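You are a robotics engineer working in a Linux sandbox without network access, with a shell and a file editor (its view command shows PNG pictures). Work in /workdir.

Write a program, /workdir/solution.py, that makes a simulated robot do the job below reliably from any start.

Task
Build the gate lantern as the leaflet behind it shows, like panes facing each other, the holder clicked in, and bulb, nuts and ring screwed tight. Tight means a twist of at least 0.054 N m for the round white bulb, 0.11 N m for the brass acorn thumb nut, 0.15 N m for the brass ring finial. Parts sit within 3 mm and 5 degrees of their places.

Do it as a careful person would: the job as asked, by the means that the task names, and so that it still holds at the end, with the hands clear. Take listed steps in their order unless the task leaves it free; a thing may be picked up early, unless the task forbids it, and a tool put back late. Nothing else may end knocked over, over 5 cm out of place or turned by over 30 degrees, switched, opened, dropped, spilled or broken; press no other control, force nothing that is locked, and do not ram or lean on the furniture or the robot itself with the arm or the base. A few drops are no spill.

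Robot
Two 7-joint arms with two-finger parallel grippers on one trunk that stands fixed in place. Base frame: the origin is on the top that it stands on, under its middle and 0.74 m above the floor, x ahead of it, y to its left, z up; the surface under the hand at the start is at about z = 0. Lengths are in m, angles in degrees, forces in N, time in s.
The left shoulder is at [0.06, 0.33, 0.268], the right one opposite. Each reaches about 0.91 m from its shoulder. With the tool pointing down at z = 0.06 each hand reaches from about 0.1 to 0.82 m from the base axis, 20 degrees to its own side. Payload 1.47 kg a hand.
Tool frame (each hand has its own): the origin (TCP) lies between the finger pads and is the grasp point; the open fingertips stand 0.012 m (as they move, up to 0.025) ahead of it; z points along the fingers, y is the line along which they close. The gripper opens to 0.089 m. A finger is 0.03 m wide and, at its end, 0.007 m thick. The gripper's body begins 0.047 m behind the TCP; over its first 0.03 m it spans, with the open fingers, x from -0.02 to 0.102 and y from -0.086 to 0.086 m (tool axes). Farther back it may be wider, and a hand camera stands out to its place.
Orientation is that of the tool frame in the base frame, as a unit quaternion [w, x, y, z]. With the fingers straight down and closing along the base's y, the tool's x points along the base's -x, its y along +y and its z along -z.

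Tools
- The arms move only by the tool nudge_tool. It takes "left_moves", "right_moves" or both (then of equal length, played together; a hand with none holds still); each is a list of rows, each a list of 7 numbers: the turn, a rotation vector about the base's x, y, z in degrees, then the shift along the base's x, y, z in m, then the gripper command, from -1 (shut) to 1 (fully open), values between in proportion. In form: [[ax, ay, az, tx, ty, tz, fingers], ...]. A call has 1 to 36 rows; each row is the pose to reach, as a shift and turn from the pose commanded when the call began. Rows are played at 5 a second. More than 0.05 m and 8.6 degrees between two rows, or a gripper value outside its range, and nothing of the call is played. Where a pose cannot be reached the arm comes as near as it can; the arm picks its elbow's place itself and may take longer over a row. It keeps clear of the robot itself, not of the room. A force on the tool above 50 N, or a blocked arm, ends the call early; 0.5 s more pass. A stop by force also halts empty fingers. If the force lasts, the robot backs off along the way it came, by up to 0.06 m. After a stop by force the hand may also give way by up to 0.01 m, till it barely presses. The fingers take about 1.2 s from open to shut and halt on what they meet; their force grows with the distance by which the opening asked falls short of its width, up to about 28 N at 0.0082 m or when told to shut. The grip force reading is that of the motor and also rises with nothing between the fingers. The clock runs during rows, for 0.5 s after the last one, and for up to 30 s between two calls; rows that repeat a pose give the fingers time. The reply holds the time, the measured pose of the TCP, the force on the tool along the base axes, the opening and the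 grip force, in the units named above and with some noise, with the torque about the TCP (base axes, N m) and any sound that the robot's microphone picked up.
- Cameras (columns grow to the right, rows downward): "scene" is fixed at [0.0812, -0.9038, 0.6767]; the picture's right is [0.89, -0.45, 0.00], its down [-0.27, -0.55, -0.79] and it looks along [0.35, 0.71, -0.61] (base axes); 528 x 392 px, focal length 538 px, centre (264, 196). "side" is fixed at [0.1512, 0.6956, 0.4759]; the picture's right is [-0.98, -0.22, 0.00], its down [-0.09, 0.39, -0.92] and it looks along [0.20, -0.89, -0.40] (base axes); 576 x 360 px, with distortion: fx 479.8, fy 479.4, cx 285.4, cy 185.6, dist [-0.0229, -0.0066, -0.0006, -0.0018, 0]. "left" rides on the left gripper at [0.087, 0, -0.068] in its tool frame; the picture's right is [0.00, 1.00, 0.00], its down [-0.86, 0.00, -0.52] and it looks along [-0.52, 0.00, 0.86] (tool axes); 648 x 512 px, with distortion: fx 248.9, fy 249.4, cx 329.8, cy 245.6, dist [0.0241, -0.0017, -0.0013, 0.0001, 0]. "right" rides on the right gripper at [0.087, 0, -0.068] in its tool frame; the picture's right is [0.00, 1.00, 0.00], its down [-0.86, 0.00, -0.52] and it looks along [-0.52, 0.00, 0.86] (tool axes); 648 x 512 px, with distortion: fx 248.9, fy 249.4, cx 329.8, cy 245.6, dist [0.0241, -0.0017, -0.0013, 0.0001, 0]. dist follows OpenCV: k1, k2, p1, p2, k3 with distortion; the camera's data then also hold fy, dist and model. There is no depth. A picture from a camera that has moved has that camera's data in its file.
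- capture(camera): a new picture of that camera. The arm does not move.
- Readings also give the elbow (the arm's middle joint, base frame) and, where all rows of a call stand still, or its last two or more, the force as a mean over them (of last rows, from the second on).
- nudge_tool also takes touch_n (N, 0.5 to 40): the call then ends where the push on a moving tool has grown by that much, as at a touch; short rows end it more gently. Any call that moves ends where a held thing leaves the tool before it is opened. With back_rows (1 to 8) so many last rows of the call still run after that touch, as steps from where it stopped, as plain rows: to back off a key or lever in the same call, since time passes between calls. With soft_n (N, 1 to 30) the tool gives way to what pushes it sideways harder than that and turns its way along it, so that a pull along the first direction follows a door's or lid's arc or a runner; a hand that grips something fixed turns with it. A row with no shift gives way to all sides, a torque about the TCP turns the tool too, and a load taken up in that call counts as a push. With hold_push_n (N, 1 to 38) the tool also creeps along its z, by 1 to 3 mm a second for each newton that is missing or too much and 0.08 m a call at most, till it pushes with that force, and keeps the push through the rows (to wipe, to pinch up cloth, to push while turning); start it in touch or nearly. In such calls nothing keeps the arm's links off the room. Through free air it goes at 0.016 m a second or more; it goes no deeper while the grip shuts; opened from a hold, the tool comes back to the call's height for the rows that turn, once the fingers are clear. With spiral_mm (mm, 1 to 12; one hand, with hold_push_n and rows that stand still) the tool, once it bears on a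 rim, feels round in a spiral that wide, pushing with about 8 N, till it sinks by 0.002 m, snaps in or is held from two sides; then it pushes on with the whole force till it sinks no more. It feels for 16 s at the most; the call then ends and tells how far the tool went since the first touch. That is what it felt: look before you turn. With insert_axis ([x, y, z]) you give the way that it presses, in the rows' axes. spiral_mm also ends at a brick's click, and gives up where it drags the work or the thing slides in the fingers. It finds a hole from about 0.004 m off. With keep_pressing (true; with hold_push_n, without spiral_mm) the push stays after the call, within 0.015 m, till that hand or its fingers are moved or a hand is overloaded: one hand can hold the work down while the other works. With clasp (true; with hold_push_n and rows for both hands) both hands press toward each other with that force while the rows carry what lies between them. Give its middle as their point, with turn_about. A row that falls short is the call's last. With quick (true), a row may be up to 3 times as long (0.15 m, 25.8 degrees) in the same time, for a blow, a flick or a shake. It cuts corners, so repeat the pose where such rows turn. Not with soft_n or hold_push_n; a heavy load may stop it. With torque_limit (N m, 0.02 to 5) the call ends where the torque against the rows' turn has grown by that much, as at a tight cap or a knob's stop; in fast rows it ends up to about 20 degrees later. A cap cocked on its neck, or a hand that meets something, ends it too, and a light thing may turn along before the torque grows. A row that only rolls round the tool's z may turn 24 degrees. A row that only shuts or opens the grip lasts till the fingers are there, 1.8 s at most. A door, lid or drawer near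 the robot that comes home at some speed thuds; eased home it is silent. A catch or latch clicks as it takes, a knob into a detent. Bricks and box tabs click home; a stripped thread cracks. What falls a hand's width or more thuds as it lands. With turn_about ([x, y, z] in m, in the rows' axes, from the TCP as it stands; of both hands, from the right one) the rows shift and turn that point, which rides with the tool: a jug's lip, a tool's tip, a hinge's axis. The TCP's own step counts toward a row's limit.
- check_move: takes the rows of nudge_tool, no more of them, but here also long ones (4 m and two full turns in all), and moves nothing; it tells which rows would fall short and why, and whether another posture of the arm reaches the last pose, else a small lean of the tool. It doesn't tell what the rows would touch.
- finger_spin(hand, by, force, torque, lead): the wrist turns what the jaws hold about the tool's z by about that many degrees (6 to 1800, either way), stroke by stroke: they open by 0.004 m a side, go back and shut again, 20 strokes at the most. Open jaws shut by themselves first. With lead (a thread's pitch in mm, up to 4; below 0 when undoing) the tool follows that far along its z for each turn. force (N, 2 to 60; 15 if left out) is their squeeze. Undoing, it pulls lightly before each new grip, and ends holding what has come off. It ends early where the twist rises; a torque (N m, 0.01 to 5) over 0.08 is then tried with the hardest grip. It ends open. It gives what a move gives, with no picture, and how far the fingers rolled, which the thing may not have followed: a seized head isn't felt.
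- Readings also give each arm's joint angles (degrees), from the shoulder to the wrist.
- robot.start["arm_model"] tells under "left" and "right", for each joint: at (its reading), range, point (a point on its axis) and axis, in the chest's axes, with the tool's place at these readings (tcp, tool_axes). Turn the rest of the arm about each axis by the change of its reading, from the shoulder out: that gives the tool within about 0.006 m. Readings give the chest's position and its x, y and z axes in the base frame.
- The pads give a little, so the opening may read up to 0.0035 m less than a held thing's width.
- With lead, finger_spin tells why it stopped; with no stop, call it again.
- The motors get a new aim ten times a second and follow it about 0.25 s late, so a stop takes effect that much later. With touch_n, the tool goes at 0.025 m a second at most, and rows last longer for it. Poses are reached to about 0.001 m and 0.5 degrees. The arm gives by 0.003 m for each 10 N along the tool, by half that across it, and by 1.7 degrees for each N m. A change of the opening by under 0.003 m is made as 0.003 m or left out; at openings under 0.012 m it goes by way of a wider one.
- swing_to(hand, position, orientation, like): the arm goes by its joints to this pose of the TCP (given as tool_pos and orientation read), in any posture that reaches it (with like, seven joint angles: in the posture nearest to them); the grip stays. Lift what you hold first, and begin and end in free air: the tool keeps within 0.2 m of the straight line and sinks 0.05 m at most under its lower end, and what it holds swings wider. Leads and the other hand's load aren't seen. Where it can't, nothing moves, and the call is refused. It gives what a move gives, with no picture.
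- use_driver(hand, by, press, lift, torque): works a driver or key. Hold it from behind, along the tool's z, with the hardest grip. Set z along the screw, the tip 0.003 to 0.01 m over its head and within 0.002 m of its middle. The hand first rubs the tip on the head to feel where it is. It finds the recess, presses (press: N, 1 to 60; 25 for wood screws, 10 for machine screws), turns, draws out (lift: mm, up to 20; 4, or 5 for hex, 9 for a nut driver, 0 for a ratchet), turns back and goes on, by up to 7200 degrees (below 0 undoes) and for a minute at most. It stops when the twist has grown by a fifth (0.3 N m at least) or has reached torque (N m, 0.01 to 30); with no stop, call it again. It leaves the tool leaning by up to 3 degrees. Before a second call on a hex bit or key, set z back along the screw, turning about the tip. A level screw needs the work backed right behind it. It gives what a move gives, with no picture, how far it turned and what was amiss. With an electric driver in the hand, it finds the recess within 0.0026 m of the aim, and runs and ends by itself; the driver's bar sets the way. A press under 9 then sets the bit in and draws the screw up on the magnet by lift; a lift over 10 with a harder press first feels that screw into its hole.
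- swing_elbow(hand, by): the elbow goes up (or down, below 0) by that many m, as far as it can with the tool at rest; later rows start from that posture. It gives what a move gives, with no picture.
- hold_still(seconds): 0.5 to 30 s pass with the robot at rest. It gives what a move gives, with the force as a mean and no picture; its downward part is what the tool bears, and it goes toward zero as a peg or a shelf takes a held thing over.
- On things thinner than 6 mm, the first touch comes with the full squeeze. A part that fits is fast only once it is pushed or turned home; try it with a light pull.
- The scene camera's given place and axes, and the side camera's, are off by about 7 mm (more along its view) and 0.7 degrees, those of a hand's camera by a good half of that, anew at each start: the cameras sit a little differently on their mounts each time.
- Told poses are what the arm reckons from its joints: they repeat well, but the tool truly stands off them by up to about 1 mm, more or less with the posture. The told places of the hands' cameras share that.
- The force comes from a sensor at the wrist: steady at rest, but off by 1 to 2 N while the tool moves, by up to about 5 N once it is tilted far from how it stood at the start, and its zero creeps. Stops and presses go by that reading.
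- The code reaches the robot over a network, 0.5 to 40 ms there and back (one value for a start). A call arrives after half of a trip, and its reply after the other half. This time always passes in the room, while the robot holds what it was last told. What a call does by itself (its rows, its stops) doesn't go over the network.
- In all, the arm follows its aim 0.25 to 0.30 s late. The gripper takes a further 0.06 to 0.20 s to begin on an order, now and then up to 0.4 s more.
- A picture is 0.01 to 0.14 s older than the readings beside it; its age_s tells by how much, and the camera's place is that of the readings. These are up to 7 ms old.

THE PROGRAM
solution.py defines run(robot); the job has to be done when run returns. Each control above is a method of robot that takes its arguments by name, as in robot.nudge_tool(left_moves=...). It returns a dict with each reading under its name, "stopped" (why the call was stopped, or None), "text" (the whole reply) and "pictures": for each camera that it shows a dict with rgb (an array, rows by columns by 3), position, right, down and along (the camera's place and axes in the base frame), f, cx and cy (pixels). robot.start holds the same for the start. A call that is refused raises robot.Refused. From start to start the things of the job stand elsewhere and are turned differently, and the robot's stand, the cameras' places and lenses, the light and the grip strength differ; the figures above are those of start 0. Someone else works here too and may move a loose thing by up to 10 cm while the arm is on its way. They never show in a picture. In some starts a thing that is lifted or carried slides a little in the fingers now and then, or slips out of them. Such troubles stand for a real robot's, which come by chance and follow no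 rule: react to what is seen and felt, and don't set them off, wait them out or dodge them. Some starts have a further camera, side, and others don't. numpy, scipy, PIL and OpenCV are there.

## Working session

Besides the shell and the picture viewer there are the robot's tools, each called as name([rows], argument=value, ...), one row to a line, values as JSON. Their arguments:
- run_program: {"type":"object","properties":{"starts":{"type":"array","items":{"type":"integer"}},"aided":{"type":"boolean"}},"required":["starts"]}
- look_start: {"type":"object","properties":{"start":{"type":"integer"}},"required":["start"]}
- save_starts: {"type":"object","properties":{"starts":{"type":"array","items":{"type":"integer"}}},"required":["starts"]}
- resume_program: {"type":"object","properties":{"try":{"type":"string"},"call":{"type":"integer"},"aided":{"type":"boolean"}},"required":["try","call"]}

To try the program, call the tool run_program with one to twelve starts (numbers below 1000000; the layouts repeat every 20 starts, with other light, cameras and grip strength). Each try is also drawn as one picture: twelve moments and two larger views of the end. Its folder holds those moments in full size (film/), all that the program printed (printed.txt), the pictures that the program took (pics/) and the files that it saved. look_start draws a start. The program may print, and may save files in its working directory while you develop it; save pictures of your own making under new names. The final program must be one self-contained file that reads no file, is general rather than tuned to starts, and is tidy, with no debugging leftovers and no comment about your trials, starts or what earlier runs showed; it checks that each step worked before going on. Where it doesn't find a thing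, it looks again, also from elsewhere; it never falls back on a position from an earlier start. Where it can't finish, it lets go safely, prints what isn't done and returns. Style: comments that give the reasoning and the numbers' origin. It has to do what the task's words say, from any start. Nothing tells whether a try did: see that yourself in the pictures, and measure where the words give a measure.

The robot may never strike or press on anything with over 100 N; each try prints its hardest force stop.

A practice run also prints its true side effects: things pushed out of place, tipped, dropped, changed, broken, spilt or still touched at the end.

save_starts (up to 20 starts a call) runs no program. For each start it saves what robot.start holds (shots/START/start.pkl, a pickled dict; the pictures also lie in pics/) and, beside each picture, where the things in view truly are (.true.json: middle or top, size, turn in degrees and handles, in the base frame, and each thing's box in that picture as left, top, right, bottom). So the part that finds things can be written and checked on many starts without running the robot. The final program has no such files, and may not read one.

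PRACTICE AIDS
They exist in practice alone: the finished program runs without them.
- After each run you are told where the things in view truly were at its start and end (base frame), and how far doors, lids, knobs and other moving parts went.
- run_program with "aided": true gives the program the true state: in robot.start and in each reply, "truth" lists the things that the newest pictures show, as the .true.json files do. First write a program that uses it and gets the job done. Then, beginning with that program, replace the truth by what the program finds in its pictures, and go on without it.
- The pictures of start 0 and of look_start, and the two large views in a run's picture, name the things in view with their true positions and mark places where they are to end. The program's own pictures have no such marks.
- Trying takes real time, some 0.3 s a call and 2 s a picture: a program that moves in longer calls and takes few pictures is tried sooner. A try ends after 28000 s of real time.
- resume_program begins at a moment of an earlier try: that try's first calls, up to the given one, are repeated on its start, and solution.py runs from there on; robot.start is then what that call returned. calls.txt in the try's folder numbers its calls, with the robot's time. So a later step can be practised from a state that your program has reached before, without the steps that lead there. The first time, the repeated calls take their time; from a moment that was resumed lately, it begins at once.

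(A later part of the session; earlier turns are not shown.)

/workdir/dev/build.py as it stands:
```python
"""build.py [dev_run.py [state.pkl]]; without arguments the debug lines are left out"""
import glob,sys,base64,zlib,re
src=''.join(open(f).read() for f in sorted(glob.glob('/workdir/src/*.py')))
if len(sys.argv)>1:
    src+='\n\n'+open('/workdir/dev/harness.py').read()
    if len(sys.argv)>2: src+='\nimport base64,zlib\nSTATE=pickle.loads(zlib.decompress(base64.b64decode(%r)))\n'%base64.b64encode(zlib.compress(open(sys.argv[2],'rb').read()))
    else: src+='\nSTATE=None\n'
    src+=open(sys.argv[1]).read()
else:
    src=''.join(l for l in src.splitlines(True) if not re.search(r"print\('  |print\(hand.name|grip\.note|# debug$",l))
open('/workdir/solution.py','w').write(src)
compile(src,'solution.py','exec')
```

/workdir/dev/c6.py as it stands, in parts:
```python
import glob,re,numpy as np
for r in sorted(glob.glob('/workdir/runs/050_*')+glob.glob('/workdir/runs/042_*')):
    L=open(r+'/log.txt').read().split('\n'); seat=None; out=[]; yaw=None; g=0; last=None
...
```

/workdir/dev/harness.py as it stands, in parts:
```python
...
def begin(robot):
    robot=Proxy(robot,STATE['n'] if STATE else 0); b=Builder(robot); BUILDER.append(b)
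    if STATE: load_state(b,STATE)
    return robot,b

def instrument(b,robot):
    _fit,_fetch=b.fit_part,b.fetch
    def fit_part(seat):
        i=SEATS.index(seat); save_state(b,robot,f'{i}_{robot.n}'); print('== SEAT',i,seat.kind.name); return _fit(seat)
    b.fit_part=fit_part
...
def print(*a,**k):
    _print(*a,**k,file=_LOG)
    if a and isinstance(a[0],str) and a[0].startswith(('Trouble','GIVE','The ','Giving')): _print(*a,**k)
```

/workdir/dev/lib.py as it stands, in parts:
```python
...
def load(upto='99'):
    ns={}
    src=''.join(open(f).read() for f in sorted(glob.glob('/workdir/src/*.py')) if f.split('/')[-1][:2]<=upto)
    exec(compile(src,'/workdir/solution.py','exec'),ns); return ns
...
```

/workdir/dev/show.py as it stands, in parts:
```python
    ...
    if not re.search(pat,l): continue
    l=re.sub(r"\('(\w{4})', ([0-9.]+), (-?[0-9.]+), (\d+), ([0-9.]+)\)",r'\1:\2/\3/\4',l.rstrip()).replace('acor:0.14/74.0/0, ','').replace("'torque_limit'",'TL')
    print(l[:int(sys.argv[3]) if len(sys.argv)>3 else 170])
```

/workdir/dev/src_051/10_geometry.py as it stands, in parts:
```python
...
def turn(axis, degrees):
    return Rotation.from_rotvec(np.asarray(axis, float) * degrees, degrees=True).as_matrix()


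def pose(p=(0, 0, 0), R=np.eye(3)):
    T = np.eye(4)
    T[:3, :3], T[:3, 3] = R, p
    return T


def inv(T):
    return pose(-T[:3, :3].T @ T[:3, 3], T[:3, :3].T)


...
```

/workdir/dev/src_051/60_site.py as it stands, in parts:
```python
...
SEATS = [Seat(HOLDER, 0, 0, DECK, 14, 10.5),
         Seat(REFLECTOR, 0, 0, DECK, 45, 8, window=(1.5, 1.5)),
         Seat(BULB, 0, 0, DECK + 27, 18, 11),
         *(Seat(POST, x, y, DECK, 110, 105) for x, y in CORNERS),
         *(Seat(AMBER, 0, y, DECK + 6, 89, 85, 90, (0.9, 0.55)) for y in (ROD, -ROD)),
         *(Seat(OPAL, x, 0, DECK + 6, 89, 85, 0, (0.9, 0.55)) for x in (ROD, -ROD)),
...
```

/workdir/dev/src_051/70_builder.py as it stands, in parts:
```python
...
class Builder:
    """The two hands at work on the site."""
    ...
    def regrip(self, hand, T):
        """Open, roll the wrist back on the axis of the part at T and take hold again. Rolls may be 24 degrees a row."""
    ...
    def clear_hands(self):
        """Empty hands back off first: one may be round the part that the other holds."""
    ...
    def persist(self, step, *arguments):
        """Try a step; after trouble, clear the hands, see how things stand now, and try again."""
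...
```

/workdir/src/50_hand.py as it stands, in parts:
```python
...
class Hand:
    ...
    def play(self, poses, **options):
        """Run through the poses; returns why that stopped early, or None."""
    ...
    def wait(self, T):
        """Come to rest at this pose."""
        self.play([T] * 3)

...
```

run_program(starts=[110,111,112,113,114,115,116,117,118,119])

```text
start 110: the program ran to its end; ended at 1598 s after 811 calls; force stops 0; side effects: none; picture: runs/051_start110/film.png
truly, at the start (base frame, m): silver cone reflector middle [0.335, 0.08, 0.032], turned -90.0 degrees; grooved corner post middle [0.255, 0.155, 0.06], turned -90.0 degrees; amber pane middle [0.255, 0.245, 0.056], turned -90.0 degrees; grooved corner post middle [0.325, 0.155, 0.06], turned -90.0 degrees; opal pane middle [0.325, 0.245, 0.056], turned -90.0 degrees; grooved corner post middle [0.395, 0.155, 0.06], turned -90.0 degrees; amber pane middle [0.395, 0.245, 0.056], turned -90.0 degrees; grooved corner post middle [0.465, 0.155, 0.06], turned -90.0 degrees; opal pane middle [0.465, 0.245, 0.056], turned -90.0 degrees; square top frame middle [0.345, -0.22, 0.031], turned -90.0 degrees; copper lantern roof middle [0.47, -0.22, 0.047], turned -90.0 degrees; black rain disc middle [0.34, -0.345, 0.027], turned -90.0 degrees; ivory lamp holder middle [0.253, 0.082, 0.025], turned -179.0 degrees; round white bulb middle [0.415, 0.075, 0.049], turned -90.0 degrees; brass acorn thumb nut middle [0.245, -0.18, 0.021], turned -90.0 degrees; brass acorn thumb nut middle [0.23, -0.222, 0.021], turned -176.0 degrees
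truly, at the end (base frame, m): silver cone reflector middle [0.349, -0.053, 0.05], turned -63.0 degrees; grooved corner post middle [0.396, -0.008, 0.077], turned -179.0 degrees; amber pane middle [0.35, -0.008, 0.08], turned 0.0 degrees; grooved corner post middle [0.395, -0.1, 0.077], turned -91.0 degrees; opal pane middle [0.396, -0.054, 0.08], turned -90.0 degrees; grooved corner post middle [0.303, -0.1, 0.077], turned 177.0 degrees; amber pane middle [0.349, -0.1, 0.08], turned 1.0 degrees; grooved corner post middle [0.304, -0.008, 0.077], turned 180.0 degrees; opal pane middle [0.304, -0.054, 0.08], turned 90.0 degrees; square top frame middle [0.35, -0.054, 0.128], turned -91.0 degrees; copper lantern roof middle [0.35, -0.054, 0.159], turned -92.0 degrees; black rain disc middle [0.35, -0.054, 0.182], turned -60.0 degrees; ivory lamp holder middle [0.349, -0.054, 0.053], turned 92.0 degrees; round white bulb middle [0.349, -0.053, 0.094], turned 35.0 degrees; brass acorn thumb nut middle [0.395, -0.1, 0.14], turned -52.0 degrees; brass acorn thumb nut middle [0.395, -0.008, 0.14], turned -54.0 degrees
Trouble: the amber pane is not seen in its place.
Trouble: the opal pane slipped out of the fingers.
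The lantern is built.

start 111: the program ran to its end; ended at 1405 s after 695 calls; force stops 0; side effects: none; picture: runs/051_start111/film.png
truly, at the start (base frame, m): silver cone reflector middle [0.48, -0.087, 0.032], turned -130.0 degrees; grooved corner post middle [0.255, 0.155, 0.06], turned -90.0 degrees; amber pane middle [0.255, 0.245, 0.056], turned -90.0 degrees; grooved corner post middle [0.325, 0.155, 0.06], turned -90.0 degrees; opal pane middle [0.325, 0.245, 0.056], turned -90.0 degrees; grooved corner post middle [0.395, 0.155, 0.06], turned -90.0 degrees; amber pane middle [0.395, 0.245, 0.056], turned -90.0 degrees; grooved corner post middle [0.465, 0.155, 0.06], turned -90.0 degrees; opal pane middle [0.465, 0.245, 0.056], turned -90.0 degrees; square top frame middle [0.345, -0.22, 0.031], turned -90.0 degrees; copper lantern roof middle [0.47, -0.22, 0.047], turned -90.0 degrees; black rain disc middle [0.34, -0.345, 0.027], turned -90.0 degrees; ivory lamp holder middle [0.27, 0.058, 0.025], turned 178.0 degrees; round white bulb middle [0.42, 0.04, 0.028], turned 21.0 degrees; brass acorn thumb nut middle [0.245, -0.18, 0.021], turned -90.0 degrees; brass acorn thumb nut middle [0.245, -0.235, 0.021], turned -90.0 degrees
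truly, at the end (base frame, m): silver cone reflector middle [0.348, -0.056, 0.05], turned -114.0 degrees; grooved corner post middle [0.394, -0.01, 0.077], turned 178.0 degrees; amber pane middle [0.347, -0.009, 0.08], turned -1.0 degrees; grooved corner post middle [0.393, -0.102, 0.077], turned -89.0 degrees; opal pane middle [0.393, -0.055, 0.08], turned -91.0 degrees; grooved corner post middle [0.301, -0.101, 0.077], turned -180.0 degrees; amber pane middle [0.347, -0.102, 0.08], turned -1.0 degrees; grooved corner post middle [0.302, -0.009, 0.077], turned -180.0 degrees; opal pane middle [0.301, -0.055, 0.08], turned -91.0 degrees; square top frame middle [0.347, -0.056, 0.128], turned -91.0 degrees; copper lantern roof middle [0.347, -0.056, 0.159], turned -92.0 degrees; black rain disc middle [0.348, -0.056, 0.182], turned -61.0 degrees; ivory lamp holder middle [0.348, -0.056, 0.053], turned 113.0 degrees; round white bulb middle [0.348, -0.056, 0.094], turned -64.0 degrees; brass acorn thumb nut middle [0.394, -0.01, 0.14], turned 3.0 degrees; brass acorn thumb nut middle [0.301, -0.101, 0.14], turned -33.0 degrees
Trouble: the nut slipped out of the fingers.
The lantern is built.

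start 112: the program ran to its end; ended at 1323 s after 666 calls; force stops 0; side effects: none; picture: runs/051_start112/film.png
truly, at the start (base frame, m): silver cone reflector middle [0.423, -0.066, 0.032], turned -79.0 degrees; grooved corner post middle [0.205, 0.105, 0.06], turned -90.0 degrees; amber pane middle [0.205, 0.195, 0.056], turned -90.0 degrees; grooved corner post middle [0.275, 0.105, 0.06], turned -90.0 degrees; opal pane middle [0.275, 0.195, 0.056], turned -90.0 degrees; grooved corner post middle [0.345, 0.105, 0.06], turned -90.0 degrees; amber pane middle [0.345, 0.195, 0.056], turned -90.0 degrees; grooved corner post middle [0.415, 0.105, 0.06], turned -90.0 degrees; opal pane middle [0.415, 0.195, 0.056], turned -90.0 degrees; square top frame middle [0.295, -0.27, 0.031], turned -90.0 degrees; copper lantern roof middle [0.42, -0.27, 0.047], turned -90.0 degrees; black rain disc middle [0.29, -0.395, 0.027], turned -90.0 degrees; ivory lamp holder middle [0.222, 0.026, 0.025], turned 175.0 degrees; round white bulb middle [0.365, 0.025, 0.049], turned -90.0 degrees; brass acorn thumb nut middle [0.195, -0.23, 0.021], turned -90.0 degrees; brass acorn thumb nut middle [0.195, -0.285, 0.021], turned -90.0 degrees
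truly, at the end (base frame, m): silver cone reflector middle [0.299, -0.104, 0.05], turned -79.0 degrees; grooved corner post middle [0.344, -0.058, 0.077], turned -89.0 degrees; grooved corner post middle [0.344, -0.15, 0.077], turned -88.0 degrees; opal pane middle [0.344, -0.103, 0.08], turned -90.0 degrees; grooved corner post middle [0.252, -0.15, 0.077], turned 179.0 degrees; amber pane middle [0.298, -0.151, 0.08], turned 0.0 degrees; grooved corner post middle [0.252, -0.058, 0.077], turned -180.0 degrees; opal pane middle [0.252, -0.103, 0.08], turned -90.0 degrees; square top frame middle [0.298, -0.103, 0.128], turned 180.0 degrees; copper lantern roof middle [0.298, -0.103, 0.159], turned -91.0 degrees; black rain disc middle [0.298, -0.103, 0.182], turned -62.0 degrees; ivory lamp holder middle [0.299, -0.104, 0.053], turned 102.0 degrees; round white bulb middle [0.299, -0.104, 0.094], turned 62.0 degrees; brass acorn thumb nut middle [0.345, -0.058, 0.14], turned 2.0 degrees; brass acorn thumb nut middle [0.345, -0.15, 0.14], turned -14.0 degrees; brass acorn thumb nut middle [0.253, -0.058, 0.14], turned 54.0 degrees
Trouble: the nut is not where it was.
The lantern is built.

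start 113: the program ran to its end; ended at 1420 s after 735 calls; force stops 0; side effects: none; picture: runs/051_start113/film.png
truly, at the start (base frame, m): silver cone reflector middle [0.335, 0.08, 0.032], turned -90.0 degrees; grooved corner post middle [0.255, 0.155, 0.06], turned -90.0 degrees; amber pane middle [0.255, 0.245, 0.056], turned -90.0 degrees; grooved corner post middle [0.325, 0.155, 0.06], turned -90.0 degrees; opal pane middle [0.325, 0.245, 0.056], turned -90.0 degrees; grooved corner post middle [0.395, 0.155, 0.06], turned -90.0 degrees; amber pane middle [0.395, 0.245, 0.056], turned -90.0 degrees; grooved corner post middle [0.465, 0.155, 0.06], turned -90.0 degrees; opal pane middle [0.465, 0.245, 0.056], turned -90.0 degrees; square top frame middle [0.345, -0.22, 0.031], turned -90.0 degrees; copper lantern roof middle [0.47, -0.22, 0.047], turned -90.0 degrees; black rain disc middle [0.34, -0.345, 0.027], turned -90.0 degrees; ivory lamp holder middle [0.255, 0.07, 0.035], turned -90.0 degrees; round white bulb middle [0.415, 0.075, 0.049], turned -90.0 degrees; brass acorn thumb nut middle [0.245, -0.18, 0.021], turned -90.0 degrees; brass acorn thumb nut middle [0.245, -0.235, 0.021], turned -90.0 degrees
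truly, at the end (base frame, m): silver cone reflector middle [0.349, -0.055, 0.05], turned -150.0 degrees; grooved corner post middle [0.396, -0.008, 0.077], turned -90.0 degrees; amber pane middle [0.349, -0.008, 0.08], turned 0.0 degrees; grooved corner post middle [0.395, -0.101, 0.077], turned -90.0 degrees; opal pane middle [0.396, -0.055, 0.08], turned -90.0 degrees; grooved corner post middle [0.303, -0.101, 0.077], turned -177.0 degrees; amber pane middle [0.35, -0.101, 0.08], turned 0.0 degrees; grooved corner post middle [0.303, -0.008, 0.077], turned 178.0 degrees; opal pane middle [0.302, -0.055, 0.08], turned -90.0 degrees; square top frame middle [0.349, -0.054, 0.128], turned -90.0 degrees; copper lantern roof middle [0.349, -0.054, 0.159], turned -91.0 degrees; black rain disc middle [0.349, -0.054, 0.182], turned -61.0 degrees; ivory lamp holder middle [0.349, -0.055, 0.053], turned -94.0 degrees; round white bulb middle [0.349, -0.054, 0.095], turned 50.0 degrees; brass acorn thumb nut middle [0.303, -0.101, 0.14], turned -20.0 degrees; brass acorn thumb nut middle [0.395, -0.101, 0.14], turned 67.0 degrees
Trouble: the nut is not where it was.
Trouble: the ring finial slipped out of the fingers.
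Trouble: the ring finial slipped out of the fingers.
The lantern is built.

start 114: the program ran to its end; ended at 1207 s after 587 calls; force stops 0; side effects: none; picture: runs/051_start114/film.png
truly, at the start (base frame, m): silver cone reflector middle [0.335, 0.18, 0.032], turned -90.0 degrees; grooved corner post middle [0.255, 0.255, 0.06], turned -90.0 degrees; amber pane middle [0.255, 0.345, 0.056], turned -90.0 degrees; grooved corner post middle [0.325, 0.255, 0.06], turned -90.0 degrees; opal pane middle [0.325, 0.345, 0.056], turned -90.0 degrees; grooved corner post middle [0.395, 0.255, 0.06], turned -90.0 degrees; amber pane middle [0.395, 0.345, 0.056], turned -90.0 degrees; grooved corner post middle [0.465, 0.255, 0.06], turned -90.0 degrees; opal pane middle [0.465, 0.345, 0.056], turned -90.0 degrees; square top frame middle [0.345, -0.12, 0.031], turned -90.0 degrees; copper lantern roof middle [0.47, -0.12, 0.047], turned -90.0 degrees; black rain disc middle [0.34, -0.245, 0.027], turned -90.0 degrees; ivory lamp holder middle [0.255, 0.17, 0.035], turned -90.0 degrees; round white bulb middle [0.415, 0.175, 0.049], turned -90.0 degrees; brass acorn thumb nut middle [0.245, -0.08, 0.021], turned -90.0 degrees; brass acorn thumb nut middle [0.245, -0.135, 0.021], turned -90.0 degrees
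truly, at the end (base frame, m): silver cone reflector middle [0.35, 0.046, 0.05], turned -121.0 degrees; grooved corner post middle [0.396, 0.092, 0.077], turned -91.0 degrees; amber pane middle [0.35, 0.093, 0.08], turned 0.0 degrees; grooved corner post middle [0.395, 0.0, 0.077], turned -91.0 degrees; opal pane middle [0.395, 0.047, 0.08], turned 89.0 degrees; grooved corner post middle [0.303, 0.001, 0.077], turned -179.0 degrees; amber pane middle [0.349, 0.001, 0.08], turned 180.0 degrees; grooved corner post middle [0.304, 0.093, 0.077], turned -90.0 degrees; opal pane middle [0.303, 0.047, 0.08], turned 90.0 degrees; square top frame middle [0.35, 0.047, 0.128], turned -90.0 degrees; copper lantern roof middle [0.35, 0.047, 0.159], turned -1.0 degrees; black rain disc middle [0.351, 0.047, 0.182], turned -61.0 degrees; ivory lamp holder middle [0.35, 0.046, 0.053], turned -17.0 degrees; round white bulb middle [0.35, 0.046, 0.094], turned 48.0 degrees; brass acorn thumb nut middle [0.395, 0.0, 0.14], turned -86.0 degrees; brass acorn thumb nut middle [0.304, 0.092, 0.14], turned 18.0 degrees
The lantern is built.

start 115: the program ran to its end; ended at 1251 s after 629 calls; force stops 0; side effects: none; picture: runs/051_start115/film.png
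truly, at the start (base frame, m): silver cone reflector middle [0.285, 0.13, 0.032], turned -90.0 degrees; grooved corner post middle [0.205, 0.205, 0.06], turned -90.0 degrees; amber pane middle [0.205, 0.295, 0.056], turned -90.0 degrees; grooved corner post middle [0.275, 0.205, 0.06], turned -90.0 degrees; opal pane middle [0.275, 0.295, 0.056], turned -90.0 degrees; grooved corner post middle [0.345, 0.205, 0.06], turned -90.0 degrees; amber pane middle [0.345, 0.295, 0.056], turned -90.0 degrees; grooved corner post middle [0.415, 0.205, 0.06], turned -90.0 degrees; opal pane middle [0.415, 0.295, 0.056], turned -90.0 degrees; square top frame middle [0.295, -0.17, 0.031], turned -90.0 degrees; copper lantern roof middle [0.42, -0.17, 0.047], turned -90.0 degrees; black rain disc middle [0.29, -0.295, 0.027], turned -90.0 degrees; ivory lamp holder middle [0.205, 0.12, 0.035], turned -90.0 degrees; round white bulb middle [0.365, 0.125, 0.049], turned -90.0 degrees; brass acorn thumb nut middle [0.195, -0.13, 0.021], turned -90.0 degrees; brass acorn thumb nut middle [0.195, -0.185, 0.021], turned -90.0 degrees
truly, at the end (base frame, m): silver cone reflector middle [0.3, -0.005, 0.05], turned -13.0 degrees; grooved corner post middle [0.346, 0.041, 0.077], turned -89.0 degrees; amber pane middle [0.3, 0.042, 0.08], turned -1.0 degrees; grooved corner post middle [0.346, -0.051, 0.077], turned -180.0 degrees; grooved corner post middle [0.254, -0.05, 0.077], turned -180.0 degrees; amber pane middle [0.301, -0.05, 0.08], turned 0.0 degrees; grooved corner post middle [0.255, 0.042, 0.077], turned 180.0 degrees; opal pane middle [0.255, -0.004, 0.08], turned -90.0 degrees; square top frame middle [0.3, -0.004, 0.128], turned -90.0 degrees; copper lantern roof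 middle [0.3, -0.004, 0.159], turned -91.0 degrees; black rain disc middle [0.3, -0.005, 0.182], turned -46.0 degrees; ivory lamp holder middle [0.3, -0.005, 0.053], turned -94.0 degrees; round white bulb middle [0.3, -0.005, 0.094], turned 50.0 degrees; brass acorn thumb nut middle [0.254, -0.051, 0.14], turned -26.0 degrees; brass acorn thumb nut middle [0.254, 0.041, 0.14], turned 57.0 degrees; brass acorn thumb nut middle [0.346, -0.051, 0.14], turned -12.0 degrees
Trouble: the reflector is not where it was.
The lantern is built.

start 116: the program ran to its end; ended at 1372 s after 675 calls; force stops 0; side effects: none; picture: runs/051_start116/film.png
truly, at the start (base frame, m): silver cone reflector middle [0.335, 0.08, 0.032], turned -90.0 degrees; grooved corner post middle [0.255, 0.155, 0.06], turned -90.0 degrees; amber pane middle [0.255, 0.245, 0.056], turned -90.0 degrees; grooved corner post middle [0.325, 0.155, 0.06], turned -90.0 degrees; opal pane middle [0.325, 0.245, 0.056], turned -90.0 degrees; grooved corner post middle [0.395, 0.155, 0.06], turned -90.0 degrees; amber pane middle [0.395, 0.245, 0.056], turned -90.0 degrees; grooved corner post middle [0.465, 0.155, 0.06], turned -90.0 degrees; opal pane middle [0.465, 0.245, 0.056], turned -90.0 degrees; square top frame middle [0.345, -0.22, 0.031], turned -90.0 degrees; copper lantern roof middle [0.474, -0.25, 0.047], turned 95.0 degrees; black rain disc middle [0.34, -0.345, 0.027], turned -90.0 degrees; ivory lamp holder middle [0.266, 0.075, 0.025], turned 86.0 degrees; round white bulb middle [0.415, 0.075, 0.049], turned -90.0 degrees; brass acorn thumb nut middle [0.245, -0.18, 0.021], turned -90.0 degrees; brass acorn thumb nut middle [0.245, -0.235, 0.021],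 turned -90.0 degrees
truly, at the end (base frame, m): silver cone reflector middle [0.349, -0.055, 0.05], turned -45.0 degrees; grooved corner post middle [0.396, -0.009, 0.077], turned 180.0 degrees; amber pane middle [0.351, -0.008, 0.08], turned 0.0 degrees; grooved corner post middle [0.396, -0.101, 0.077], turned -91.0 degrees; opal pane middle [0.396, -0.054, 0.08], turned -90.0 degrees; grooved corner post middle [0.304, -0.101, 0.077], turned 178.0 degrees; amber pane middle [0.35, -0.101, 0.08], turned 0.0 degrees; grooved corner post middle [0.304, -0.008, 0.077], turned -180.0 degrees; opal pane middle [0.304, -0.055, 0.08], turned -90.0 degrees; square top frame middle [0.349, -0.055, 0.128], turned -90.0 degrees; copper lantern roof middle [0.349, -0.055, 0.159], turned 89.0 degrees; black rain disc middle [0.35, -0.055, 0.182], turned -55.0 degrees; ivory lamp holder middle [0.349, -0.055, 0.053], turned 92.0 degrees; round white bulb middle [0.35, -0.055, 0.094], turned 54.0 degrees; brass acorn thumb nut middle [0.303, -0.101, 0.14], turned -86.0 degrees; brass acorn thumb nut middle [0.395, -0.101, 0.14], turned 56.0 degrees
Trouble: the post slipped out of the fingers.
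The lantern is built.

start 117: the program ran to its end; ended at 1336 s after 666 calls; force stops 0; side effects: none; picture: runs/051_start117/film.png
truly, at the start (base frame, m): silver cone reflector middle [0.285, -0.02, 0.032], turned -90.0 degrees; grooved corner post middle [0.205, 0.055, 0.06], turned -90.0 degrees; amber pane middle [0.205, 0.145, 0.056], turned -90.0 degrees; grooved corner post middle [0.275, 0.055, 0.06], turned -90.0 degrees; opal pane middle [0.275, 0.145, 0.056], turned -90.0 degrees; grooved corner post middle [0.345, 0.055, 0.06], turned -90.0 degrees; amber pane middle [0.345, 0.145, 0.056], turned -90.0 degrees; grooved corner post middle [0.415, 0.055, 0.06], turned -90.0 degrees; opal pane middle [0.415, 0.145, 0.056], turned -90.0 degrees; square top frame middle [0.295, -0.32, 0.031], turned -90.0 degrees; copper lantern roof middle [0.42, -0.32, 0.047], turned -90.0 degrees; black rain disc middle [0.29, -0.445, 0.027], turned -90.0 degrees; ivory lamp holder middle [0.221, -0.05, 0.025], turned 169.0 degrees; round white bulb middle [0.365, -0.025, 0.049], turned -90.0 degrees; brass acorn thumb nut middle [0.195, -0.28, 0.021], turned -90.0 degrees; brass acorn thumb nut middle [0.195, -0.335, 0.021], turned -90.0 degrees
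truly, at the end (base frame, m): silver cone reflector middle [0.3, -0.154, 0.05], turned -31.0 degrees; grooved corner post middle [0.346, -0.108, 0.077], turned -90.0 degrees; amber pane middle [0.3, -0.108, 0.08], turned -1.0 degrees; grooved corner post middle [0.346, -0.201, 0.077], turned -90.0 degrees; opal pane middle [0.345, -0.155, 0.08], turned -90.0 degrees; grooved corner post middle [0.253, -0.199, 0.077], turned -178.0 degrees; amber pane middle [0.299, -0.2, 0.08], turned -1.0 degrees; grooved corner post middle [0.254, -0.107, 0.077], turned 179.0 degrees; opal pane middle [0.253, -0.152, 0.08], turned -91.0 degrees; square top frame middle [0.3, -0.153, 0.128], turned 179.0 degrees; copper lantern roof middle [0.3, -0.153, 0.159], turned -2.0 degrees; black rain disc middle [0.3, -0.153, 0.182], turned -61.0 degrees; ivory lamp holder middle [0.3, -0.154, 0.053], turned 76.0 degrees; round white bulb middle [0.3, -0.154, 0.094], turned 73.0 degrees; brass acorn thumb nut middle [0.253, -0.199, 0.14], turned -3.0 degrees; brass acorn thumb nut middle [0.345, -0.2, 0.14], turned -8.0 degrees
The lantern is built.

start 118: the program ran to its end; ended at 1224 s after 586 calls; force stops 0; side effects: none; picture: runs/051_start118/film.png
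truly, at the start (base frame, m): silver cone reflector middle [0.488, 0.091, 0.032], turned -178.0 degrees; grooved corner post middle [0.255, 0.205, 0.06], turned -90.0 degrees; amber pane middle [0.255, 0.295, 0.056], turned -90.0 degrees; grooved corner post middle [0.325, 0.205, 0.06], turned -90.0 degrees; opal pane middle [0.325, 0.295, 0.056], turned -90.0 degrees; grooved corner post middle [0.395, 0.205, 0.06], turned -90.0 degrees; amber pane middle [0.395, 0.295, 0.056], turned -90.0 degrees; grooved corner post middle [0.465, 0.205, 0.06], turned -90.0 degrees; opal pane middle [0.465, 0.295, 0.056], turned -90.0 degrees; square top frame middle [0.345, -0.17, 0.031], turned -90.0 degrees; copper lantern roof middle [0.47, -0.17, 0.047], turned -90.0 degrees; black rain disc middle [0.34, -0.295, 0.027], turned -90.0 degrees; ivory lamp holder middle [0.255, 0.12, 0.035], turned -90.0 degrees; round white bulb middle [0.415, 0.125, 0.049], turned -90.0 degrees; brass acorn thumb nut middle [0.245, -0.13, 0.021], turned -90.0 degrees; brass acorn thumb nut middle [0.245, -0.185, 0.021], turned -90.0 degrees
truly, at the end (base frame, m): silver cone reflector middle [0.351, -0.004, 0.05], turned 93.0 degrees; grooved corner post middle [0.397, 0.042, 0.077], turned -91.0 degrees; amber pane middle [0.351, 0.042, 0.08], turned 0.0 degrees; grooved corner post middle [0.396, -0.05, 0.077], turned 179.0 degrees; opal pane middle [0.397, -0.005, 0.08], turned -90.0 degrees; grooved corner post middle [0.304, -0.049, 0.077], turned 178.0 degrees; amber pane middle [0.35, -0.05, 0.08], turned 0.0 degrees; grooved corner post middle [0.305, 0.042, 0.077], turned 180.0 degrees; opal pane middle [0.305, -0.003, 0.08], turned -90.0 degrees; square top frame middle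 [0.349, -0.003, 0.128], turned -90.0 degrees; copper lantern roof middle [0.349, -0.003, 0.159], turned -1.0 degrees; black rain disc middle [0.349, -0.003, 0.182], turned -61.0 degrees; ivory lamp holder middle [0.35, -0.004, 0.053], turned -92.0 degrees; round white bulb middle [0.35, -0.004, 0.095], turned 58.0 degrees; brass acorn thumb nut middle [0.396, -0.05, 0.14], turned -17.0 degrees; brass acorn thumb nut middle [0.304, -0.05, 0.14], turned 42.0 degrees
The lantern is built.

start 119: the program ran to its end; ended at 1467 s after 716 calls; force stops 0; side effects: none; picture: runs/051_start119/film.png
truly, at the start (base frame, m): silver cone reflector middle [0.471, -0.073, 0.032], turned -167.0 degrees; grooved corner post middle [0.255, 0.155, 0.06], turned -90.0 degrees; amber pane middle [0.255, 0.245, 0.056], turned -90.0 degrees; grooved corner post middle [0.325, 0.155, 0.06], turned -90.0 degrees; opal pane middle [0.325, 0.245, 0.056], turned -90.0 degrees; grooved corner post middle [0.395, 0.155, 0.06], turned -90.0 degrees; amber pane middle [0.395, 0.245, 0.056], turned -90.0 degrees; grooved corner post middle [0.465, 0.155, 0.06], turned -90.0 degrees; opal pane middle [0.465, 0.245, 0.056], turned -90.0 degrees; square top frame middle [0.345, -0.22, 0.031], turned -90.0 degrees; copper lantern roof middle [0.47, -0.22, 0.047], turned -90.0 degrees; black rain disc middle [0.34, -0.345, 0.027], turned -90.0 degrees; ivory lamp holder middle [0.265, 0.079, 0.025], turned -159.0 degrees; round white bulb middle [0.415, 0.075, 0.049], turned -90.0 degrees; brass acorn thumb nut middle [0.245, -0.18, 0.021], turned -90.0 degrees; brass acorn thumb nut middle [0.245, -0.235, 0.021], turned -90.0 degrees
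truly, at the end (base frame, m): silver cone reflector middle [0.351, -0.054, 0.05], turned -154.0 degrees; grooved corner post middle [0.398, -0.009, 0.077], turned -180.0 degrees; amber pane middle [0.351, -0.009, 0.08], turned 0.0 degrees; grooved corner post middle [0.397, -0.101, 0.077], turned -90.0 degrees; opal pane middle [0.398, -0.054, 0.08], turned -90.0 degrees; grooved corner post middle [0.305, -0.1, 0.077], turned 178.0 degrees; amber pane middle [0.352, -0.101, 0.08], turned 0.0 degrees; grooved corner post middle [0.306, -0.008, 0.077], turned 178.0 degrees; opal pane middle [0.306, -0.055, 0.08], turned -90.0 degrees; square top frame middle [0.351, -0.054, 0.128], turned -90.0 degrees; copper lantern roof middle [0.351, -0.054, 0.159], turned -91.0 degrees; black rain disc middle [0.351, -0.054, 0.182], turned -32.0 degrees; ivory lamp holder middle [0.351, -0.054, 0.053], turned 110.0 degrees; round white bulb middle [0.351, -0.054, 0.094], turned 53.0 degrees; brass acorn thumb nut middle [0.305, -0.1, 0.14], turned -19.0 degrees; brass acorn thumb nut middle [0.397, -0.1, 0.14], turned 73.0 degrees
Trouble: the post slipped out of the fingers.
Trouble: the nut slipped out of the fingers.
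The lantern is built.
```

```bash
cd /workdir && ls runs/051_start110 runs/051_start110/film | head -40; ls runs/051_start110/pics | tail -4; cat > dev/v1.py <<'E'
import glob,cv2,numpy as np,sys
ims=[]
for r in sorted(glob.glob('/workdir/runs/'+sys.argv[1])):
    f=sorted(glob.glob(r+'/pics/*.png'),key=lambda f:int(f.split('/')[-1].split('_')[0]))[-1]
    im=cv2.imread(f); h,w=im.shape[:2]; c=im[110:430,170:490]; c=(255*(c/255)**0.75).astype(np.uint8)
    cv2.putText(c,r[-3:],(5,20),0,0.7,(0,255,255),2); ims.append(c)
while len(ims)%5: ims.append(ims[0]*0)
cv2.imwrite('/workdir/v/ends.png',np.vstack([np.hstack(ims[k:k+5]) for k in range(0,len(ims),5)]))
E
python dev/v1.py '051_*'
```

```text
runs/051_start110:
calls.txt
film
film.png
pics
printed.txt
solution.py

runs/051_start110/film:
00_0s.png
01_42s.png
02_110s.png
03_165s.png
04_263s.png
05_367s.png
06_562s.png
07_774s.png
08_958s.png
09_1121s.png
10_1382s.png
11_1598s.png
823_left.json
823_left.png
868_left.json
868_left.png
```

View /workdir/v/ends.png

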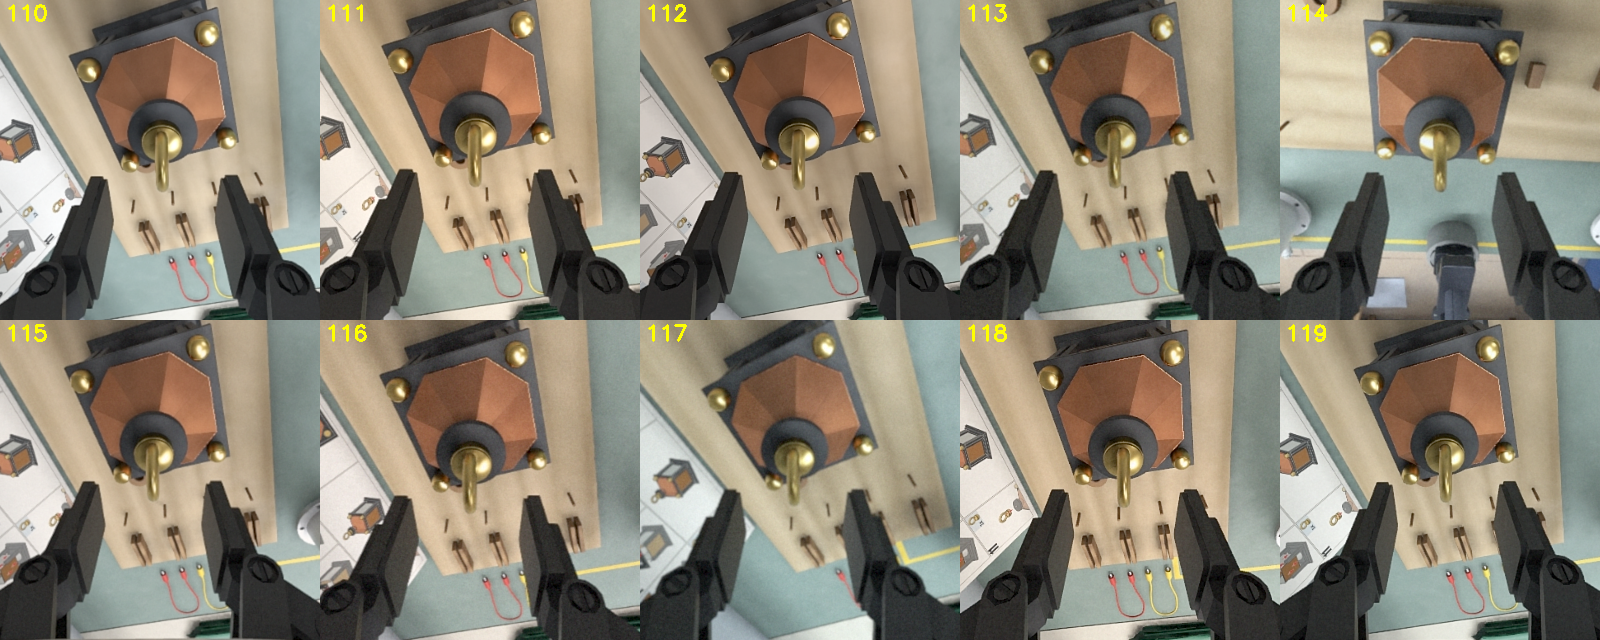

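```bash
cd /workdir && cat > dev/r12.py <<'E'
_tighten=Builder.tighten
def tighten(self,hand,foot):
    _tighten(self,hand,foot)
    self.regrip(hand,foot); hand.wait(hand.T); zero=np.mean([(hand.wait(hand.aim),hand.moment[2])[1] for _ in range(2)]); M=[]
    for k in range(12):
        T=foot@pose(R=turn(Z,0.6 if k<8 else 2))@inv(foot)@hand.aim
        hand.play([T]); M.append(round(float(abs(hand.moment[2]-zero)),2))
    print('The undoing twist',hand.load.kind.name,'grip',hand.reply[hand.name+'_grasp_force'],M)
    _tighten(self,hand,foot)
Builder.tighten=tighten
def run(robot):
    robot,b=begin(robot); instrument(b,robot)
    try:
        b.persist(b.get_bearings)
        for seat in SEATS: b.persist(b.fit_part,seat)
        print('The lantern is built.')
    except Trouble as t: print('GIVE UP',t)
    b.clear_hands()
E
python dev/build.py dev/r12.py
```

```text
(no output)
```

run_program(starts=[103,109], aided=true)

```text
start 103: the program ran to its end; ended at 2234 s after 1358 calls; force stops 1, the hardest at 50 N; side effects: none; picture: runs/052_start103/film.png
truly, at the start (base frame, m): silver cone reflector middle [0.487, -0.117, 0.032], turned 151.0 degrees; grooved corner post middle [0.255, 0.055, 0.06], turned -90.0 degrees; amber pane middle [0.255, 0.145, 0.056], turned -90.0 degrees; grooved corner post middle [0.325, 0.055, 0.06], turned -90.0 degrees; opal pane middle [0.325, 0.145, 0.056], turned -90.0 degrees; grooved corner post middle [0.395, 0.055, 0.06], turned -90.0 degrees; amber pane middle [0.395, 0.145, 0.056], turned -90.0 degrees; grooved corner post middle [0.465, 0.055, 0.06], turned -90.0 degrees; opal pane middle [0.465, 0.145, 0.056], turned -90.0 degrees; square top frame middle [0.345, -0.32, 0.031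], turned -90.0 degrees; copper lantern roof middle [0.47, -0.32, 0.047], turned -90.0 degrees; black rain disc middle [0.34, -0.445, 0.027], turned -90.0 degrees; ivory lamp holder middle [0.255, -0.03, 0.035], turned -90.0 degrees; round white bulb middle [0.415, -0.025, 0.049], turned -90.0 degrees; brass acorn thumb nut middle [0.237, -0.26, 0.021], turned -147.0 degrees; brass acorn thumb nut middle [0.245, -0.335, 0.021], turned -90.0 degrees
truly, at the end (base frame, m): silver cone reflector middle [0.402, -0.182, 0.05], turned 116.0 degrees; grooved corner post middle [0.399, -0.116, 0.077], turned -43.0 degrees; amber pane middle [0.368, -0.15, 0.08], turned 48.0 degrees; grooved corner post middle [0.466, -0.179, 0.077], turned -44.0 degrees; opal pane middle [0.433, -0.148, 0.08], turned -43.0 degrees; grooved corner post middle [0.405, -0.246, 0.077], turned -43.0 degrees; amber pane middle [0.436, -0.213, 0.08], turned 48.0 degrees; grooved corner post middle [0.336, -0.184, 0.077], turned -133.0 degrees; opal pane middle [0.371, -0.216, 0.08], turned -42.0 degrees; square top frame middle [0.403, -0.182, 0.128], turned -42.0 degrees; copper lantern roof middle [0.403, -0.182, 0.159], turned -43.0 degrees; black rain disc middle [0.403, -0.181, 0.182], turned -73.0 degrees; ivory lamp holder middle [0.402, -0.182, 0.053], turned -36.0 degrees; round white bulb middle [0.402, -0.182, 0.094], turned 133.0 degrees; brass acorn thumb nut middle [0.467, -0.179, 0.14], turned 80.0 degrees; brass acorn thumb nut middle [0.405, -0.247, 0.14], turned 84.0 degrees
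The undoing twist bulb grip 23.1 [0.04, 0.05, 0.04, 0.04, 0.05, 0.04, 0.03, 0.03, 0.03, 0.03, 0.03, 0.04]
Trouble-SLIDE amber pane [-0.  -0.3  3.7] tilt 0 foot z 0.163
Trouble-SLIDE amber pane [ 0.2 -0.3  6.4] tilt 1 foot z 0.149
The undoing twist nut grip 23.7 [0.12, 0.12, 0.06, 0.11, 0.12, 0.1, 0.11, 0.08, 0.09, 0.08, 0.08, 0.07]
The undoing twist nut grip 23.9 [0.07, 0.1, 0.1, 0.09, 0.09, 0.07, 0.1, 0.1, 0.12, 0.1, 0.1, 0.14]
The undoing twist nut grip 23.7 [0.09, 0.09, 0.07, 0.07, 0.04, 0.07, 0.06, 0.08, 0.03, 0.08, 0.06, 0.11]
Trouble: the right hand did not get to [ 0.305 -0.108  0.171]: stopped in row 2 (right hand): the force on the tool passed its limit at 50 N (the readings are from after the stop); the commanded pose is now the measured one.
Trouble-DROP nut tool [ 0.25  -0.372  0.203] foot z 0.174
Trouble: the nut slipped out of the fingers.
Trouble: the nut finds no way in.
The undoing twist nut grip 23.6 [0.09, 0.06, 0.03, 0.07, 0.06, 0.06, 0.03, 0.05, 0.07, 0.04, 0.09, 0.07]
Trouble-DROP ring finial tool [ 0.457 -0.524  0.191] foot z 0.167
Trouble: the ring finial slipped out of the fingers.
Trouble-DROP ring finial tool [0.356 0.022 0.294] foot z 0.254
Trouble: the ring finial slipped out of the fingers.
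Trouble: the fingers did not get round the ring finial.
The undoing twist ring finial grip 23.9 [0.04, 0.04, 0.04, 0.15, 0.22, 0.2, 0.17, 0.18, 0.18, 0.13, 0.1, 0.1]
The lantern is built.

start 109: the program crashed; ended at 1338 s after 731 calls; force stops 1, the hardest at 119 N; side effects: la pane0 on the floor; la pane3 on the floor; la frame on the floor; la nut0 is still touched; picture: runs/052_start109/film.png
truly, at the start (base frame, m): silver cone reflector middle [0.347, 0.06, 0.032], turned -76.0 degrees; grooved corner post middle [0.255, 0.155, 0.06], turned -90.0 degrees; amber pane middle [0.255, 0.245, 0.056], turned -90.0 degrees; grooved corner post middle [0.325, 0.155, 0.06], turned -90.0 degrees; opal pane middle [0.325, 0.245, 0.056], turned -90.0 degrees; grooved corner post middle [0.395, 0.155, 0.06], turned -90.0 degrees; amber pane middle [0.395, 0.245, 0.056], turned -90.0 degrees; grooved corner post middle [0.465, 0.155, 0.06], turned -90.0 degrees; opal pane middle [0.465, 0.245, 0.056], turned -90.0 degrees; square top frame middle [0.345, -0.22, 0.031], turned -90.0 degrees; copper lantern roof middle [0.47, -0.22, 0.047], turned -90.0 degrees; black rain disc middle [0.34, -0.345, 0.027], turned -90.0 degrees; ivory lamp holder middle [0.255, 0.07, 0.035], turned -90.0 degrees; round white bulb middle [0.415, 0.075, 0.049], turned -90.0 degrees; brass acorn thumb nut middle [0.245, -0.18, 0.021], turned -90.0 degrees; brass acorn thumb nut middle [0.245, -0.235, 0.021], turned -90.0 degrees
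truly, at the end (base frame, m): silver cone reflector middle [0.437, -0.224, 0.05], turned 77.0 degrees; grooved corner post middle [0.414, -0.16, 0.078], turned -26.0 degrees; amber pane middle [-1.958, 0.305, -0.738], turned 73.0 degrees; grooved corner post middle [0.497, -0.202, 0.083], turned 25.0 degrees; opal pane middle [0.464, 1.222, 0.002], turned -35.0 degrees; grooved corner post middle [0.454, -0.278, 0.09], turned -71.0 degrees; amber pane middle [0.523, -0.274, 0.033], turned -67.0 degrees; grooved corner post middle [0.374, -0.245, 0.078], turned -24.0 degrees; opal pane middle [0.419, 2.305, -0.738], turned 111.0 degrees; square top frame middle [0.201, -0.854, -0.737], turned -11.0 degrees; copper lantern roof middle [0.52, -0.328, 0.047], turned -84.0 degrees; black rain disc middle [0.335, -0.347, 0.027], turned -90.0 degrees; ivory lamp holder middle [0.437, -0.223, 0.054], turned -20.0 degrees; round white bulb middle [0.439, -0.223, 0.096], turned 141.0 degrees; brass acorn thumb nut middle [0.414, -0.251, 0.25], turned -2.0 degrees; brass acorn thumb nut middle [0.243, -0.236, 0.021], turned -90.0 degrees
The undoing twist bulb grip 27.3 [0.03, 0.03, 0.02, 0.03, 0.03, 0.02, 0.02, 0.02, 0.0, 0.01, 0.01, 0.03]
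Trouble-DROP post tool [0.255 0.153 0.261] foot z 0.164
Trouble: the post slipped out of the fingers.
Trouble-SLIDE amber pane [ 0.4 -0.6  6.4] tilt 0 foot z 0.164
Trouble-SLIDE amber pane [ 0.4 -0.   3.8] tilt 1 foot z 0.118
The undoing twist nut grip 28.0 [0.08, 0.1, 0.12, 0.07, 0.11, 0.07, 0.08, 0.08, 0.08, 0.05, 0.08, 0.06]
Trouble: the fingers did not close on the nut.
Trouble: the fingers did not get round the nut.
Trouble: the base is not in sight.
Trouble: the fingers did not get round the nut.
Trouble: the base is not in sight.
Trouble: the nut could not be grasped, and had to be dragged.
Trouble: the base is not in sight.
Trouble: the left hand did not get to [ 0.456 -0.285  0.18 ]: None.
Trouble: the left hand did not get to [ 0.425 -0.268  0.218]: None.
Trouble: the left hand did not get to [ 0.423 -0.266  0.229]: None.
Trouble: the left hand did not get to [ 0.421 -0.263  0.237]: None.
Trouble: the left hand did not get to [ 0.421 -0.261  0.245]: None.
Trouble: the left hand did not get to [ 0.419 -0.26   0.253]: None.
Trouble: the left hand did not get to [ 0.418 -0.258  0.266]: None.
Trouble: the left hand did not get to [ 0.416 -0.256  0.275]: None.
GIVE UP 15 attempts at one step failed
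Traceback (most recent call last):
  File "solution.py", line 2011, in run
    b.clear_hands()
    ~~~~~~~~~~~~~^^
  File "solution.py", line 1868, in clear_hands
    self.put_back(hand)
    ~~~~~~~~~~~~~^^^^^^
  File "solution.py", line 1855, in put_back
    hand.go(raised(hand.aim, 0.02), step=0.005)
    ~~~~~~~^^^^^^^^^^^^^^^^^^^^^^^^^^^^^^^^^^^^
  File "solution.py", line 1003, in go
    raise Trouble(f'the {self.name} hand did not get to {goals[-1][:3, 3].round(3)}: {stop}')
<run_path>.Trouble: the left hand did not get to [ 0.415 -0.254  0.281]: None
```

```bash
cd /workdir && cp dev/final_051.py solution.py && L=runs/052_start109/log.txt && n=$(grep -n "did not close on the nut" $L | head -1 | cut -d: -f1) && s=$(grep -n "SEAT 13" $L | head -1 | cut -d: -f1) && echo $s $n && sed -n "${s},${n}p" $L | sed -E "s/j=\[.*\] ez=[0-9.]+//; s/'torque_limit'/TL/" | cut -c1-165 | tail -70; grep -n "passed its limit" $L | cut -c1-330
```

```text
655 689
== SEAT 13 nut
  grip right 6.0 2.6 0.45  -12 12 [ 0.8  0.  29.3] [-0.14 -0.   -0.99] [ 0.99  0.   -0.14]
  grip right 6.0 2.6 0.45  -12 12 [ 0.8  0.  29.3] [-0.14 -0.   -0.99] [ 0.99  0.   -0.14]
   [430] t=782.0 nudge r 10  p=[309.8, -196.4, 199.2] F=[-0.6, -0.2, 0.8] Mz=-0.03 w=49.6/0.1  
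   [431] t=784.5 nudge r 9  p=[248.4, -290.5, 65.7] F=[-0.5, 0.1, 0.7] Mz=-0.02 w=49.6/0.2  
   [432] capture right
  seen [-0.5  0.4 -0. ] [-0.  0. -0.] 0.52
  grip right 6.0 2.6 0.45  -12 12 [ 0.8  0.  29.3] [-0.14 -0.   -0.99] [ 0.99  0.   -0.14]
   [433] t=786.1 nudge r 3  p=[248.9, -289.5, 63.7] F=[-0.7, 0.0, 0.7] Mz=-0.03 w=28.9/0.1  
   [434] t=787.7 nudge r 5 {'touch_n': 4.0} p=[245.7, -289.2, 41.2] F=[-0.6, -0.1, 0.6] Mz=-0.03 w=28.9/0.1  
   [435] t=788.9 nudge r 1  p=[246.1, -289.9, 41.0] F=[-0.7, -0.1, 1.0] Mz=-0.03 w=16.6/28.2  
   [436] t=790.2 nudge r 4  p=[245.7, -289.9, 70.9] F=[-0.7, -0.3, 0.5] Mz=-0.03 w=16.6/28.1  
  place score -467.4
   [437] t=793.0 nudge r 11  p=[287.8, -237.0, 201.8] F=[-0.8, -0.1, 0.4] Mz=-0.02 w=16.6/27.8  
   [438] t=795.5 nudge r 10  p=[348.3, -161.5, 202.1] F=[-1.0, -0.3, 0.4] Mz=-0.01 w=16.6/28.1  
   [439] t=798.3 nudge r 10  p=[395.9, -101.5, 181.8] F=[-0.4, -0.4, 0.4] Mz=0.01 w=16.6/27.8  
   [440] capture right
  load [-0.42  0.2  -0.01] [-0.02 -0.25  0.  ] [0.67 0.67] 0 0
  lantern [350.2  -54.85  11.72] [-0.03  0.02 -0.14] 0.75
   [441] t=799.2 nudge r 1  p=[393.5, -101.0, 180.2] F=[-0.4, -0.4, 0.2] Mz=0.0 w=16.6/27.7  
   [442] capture right
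  load [-0.29 -0.01  0.06] [ 0.01 -0.12  0.  ] [0.58 0.58] 0 0
  lantern [350.21 -54.79  11.81] [-0.04  0.02 -0.17] 0.72
   [443] t=800.1 nudge r 1  p=[394.1, -101.1, 181.9] F=[-0.2, -0.3, 0.3] Mz=0.0 w=16.6/28.3  
   [444] t=803.6 nudge r 13 {'touch_n': 3} p=[395.2, -100.9, 167.2] F=[0.2, -0.2, 1.1] Mz=0.0 w=16.6/28.7  stopped in row 13: TOUCH
  peck [-1.5  0.4] short 6.9 entry 9.0
   [445] t=804.9 nudge r 5  p=[449.5, -28.5, 281.6] F=[-0.1, -0.9, 4.3] Mz=0.05 w=16.6/20.7  heard: thud, thud, thud, thud stops so far: 1, the hardest at 119 N stop
  stroke 19 8 {} 123.7 [-0.1 -0.9  4.3] [0.09 0.17 0.05] True
   [446] t=806.6 nudge r 5  p=[481.1, -79.9, 268.1] F=[0.1, -0.8, -0.1] Mz=0.06 w=16.6/27.7  heard: thud, thud, thud, thud stops so far: 1, the hardest at 119 N
  stroke 40 8 {} 110.1 [ 0.1 -0.8 -0.1] [0.14 0.04 0.06] False
   [447] t=808.1 nudge r 5  p=[474.1, -140.9, 267.1] F=[-0.4, -0.7, 0.0] Mz=0.04 w=16.6/28.4  stops so far: 1, the hardest at 119 N
  stroke 40 8 {} 109.2 [-0.4 -0.7  0. ] [ 0.15 -0.01  0.04] False
   [448] t=811.1 nudge r 10  p=[393.5, -100.8, 150.6] F=[-0.5, -0.2, 0.8] Mz=-0.02 w=25.5/0.2  heard: thud stops so far: 1, the hardest at 119 N
   [449] t=812.5 nudge r 1  p=[393.5, -100.8, 150.6] F=[-0.4, -0.2, 0.8] Mz=-0.01 w=0.0/22.9  stops so far: 1, the hardest at 119 N
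Trouble: the fingers did not close on the nut.
681:   [445] t=804.9 nudge r 5  p=[449.5, -28.5, 281.6] F=[-0.1, -0.9, 4.3] Mz=0.05 w=16.6/20.7 j=[43, -14, -2, 132, -17, 38, -112] ez=0.57 heard: thud, thud, thud, thud stops so far: 1, the hardest at 119 N stopped in row 4: the force on the tool passed its limit at 119 N (the readings are from after the stop); the commanded po
```

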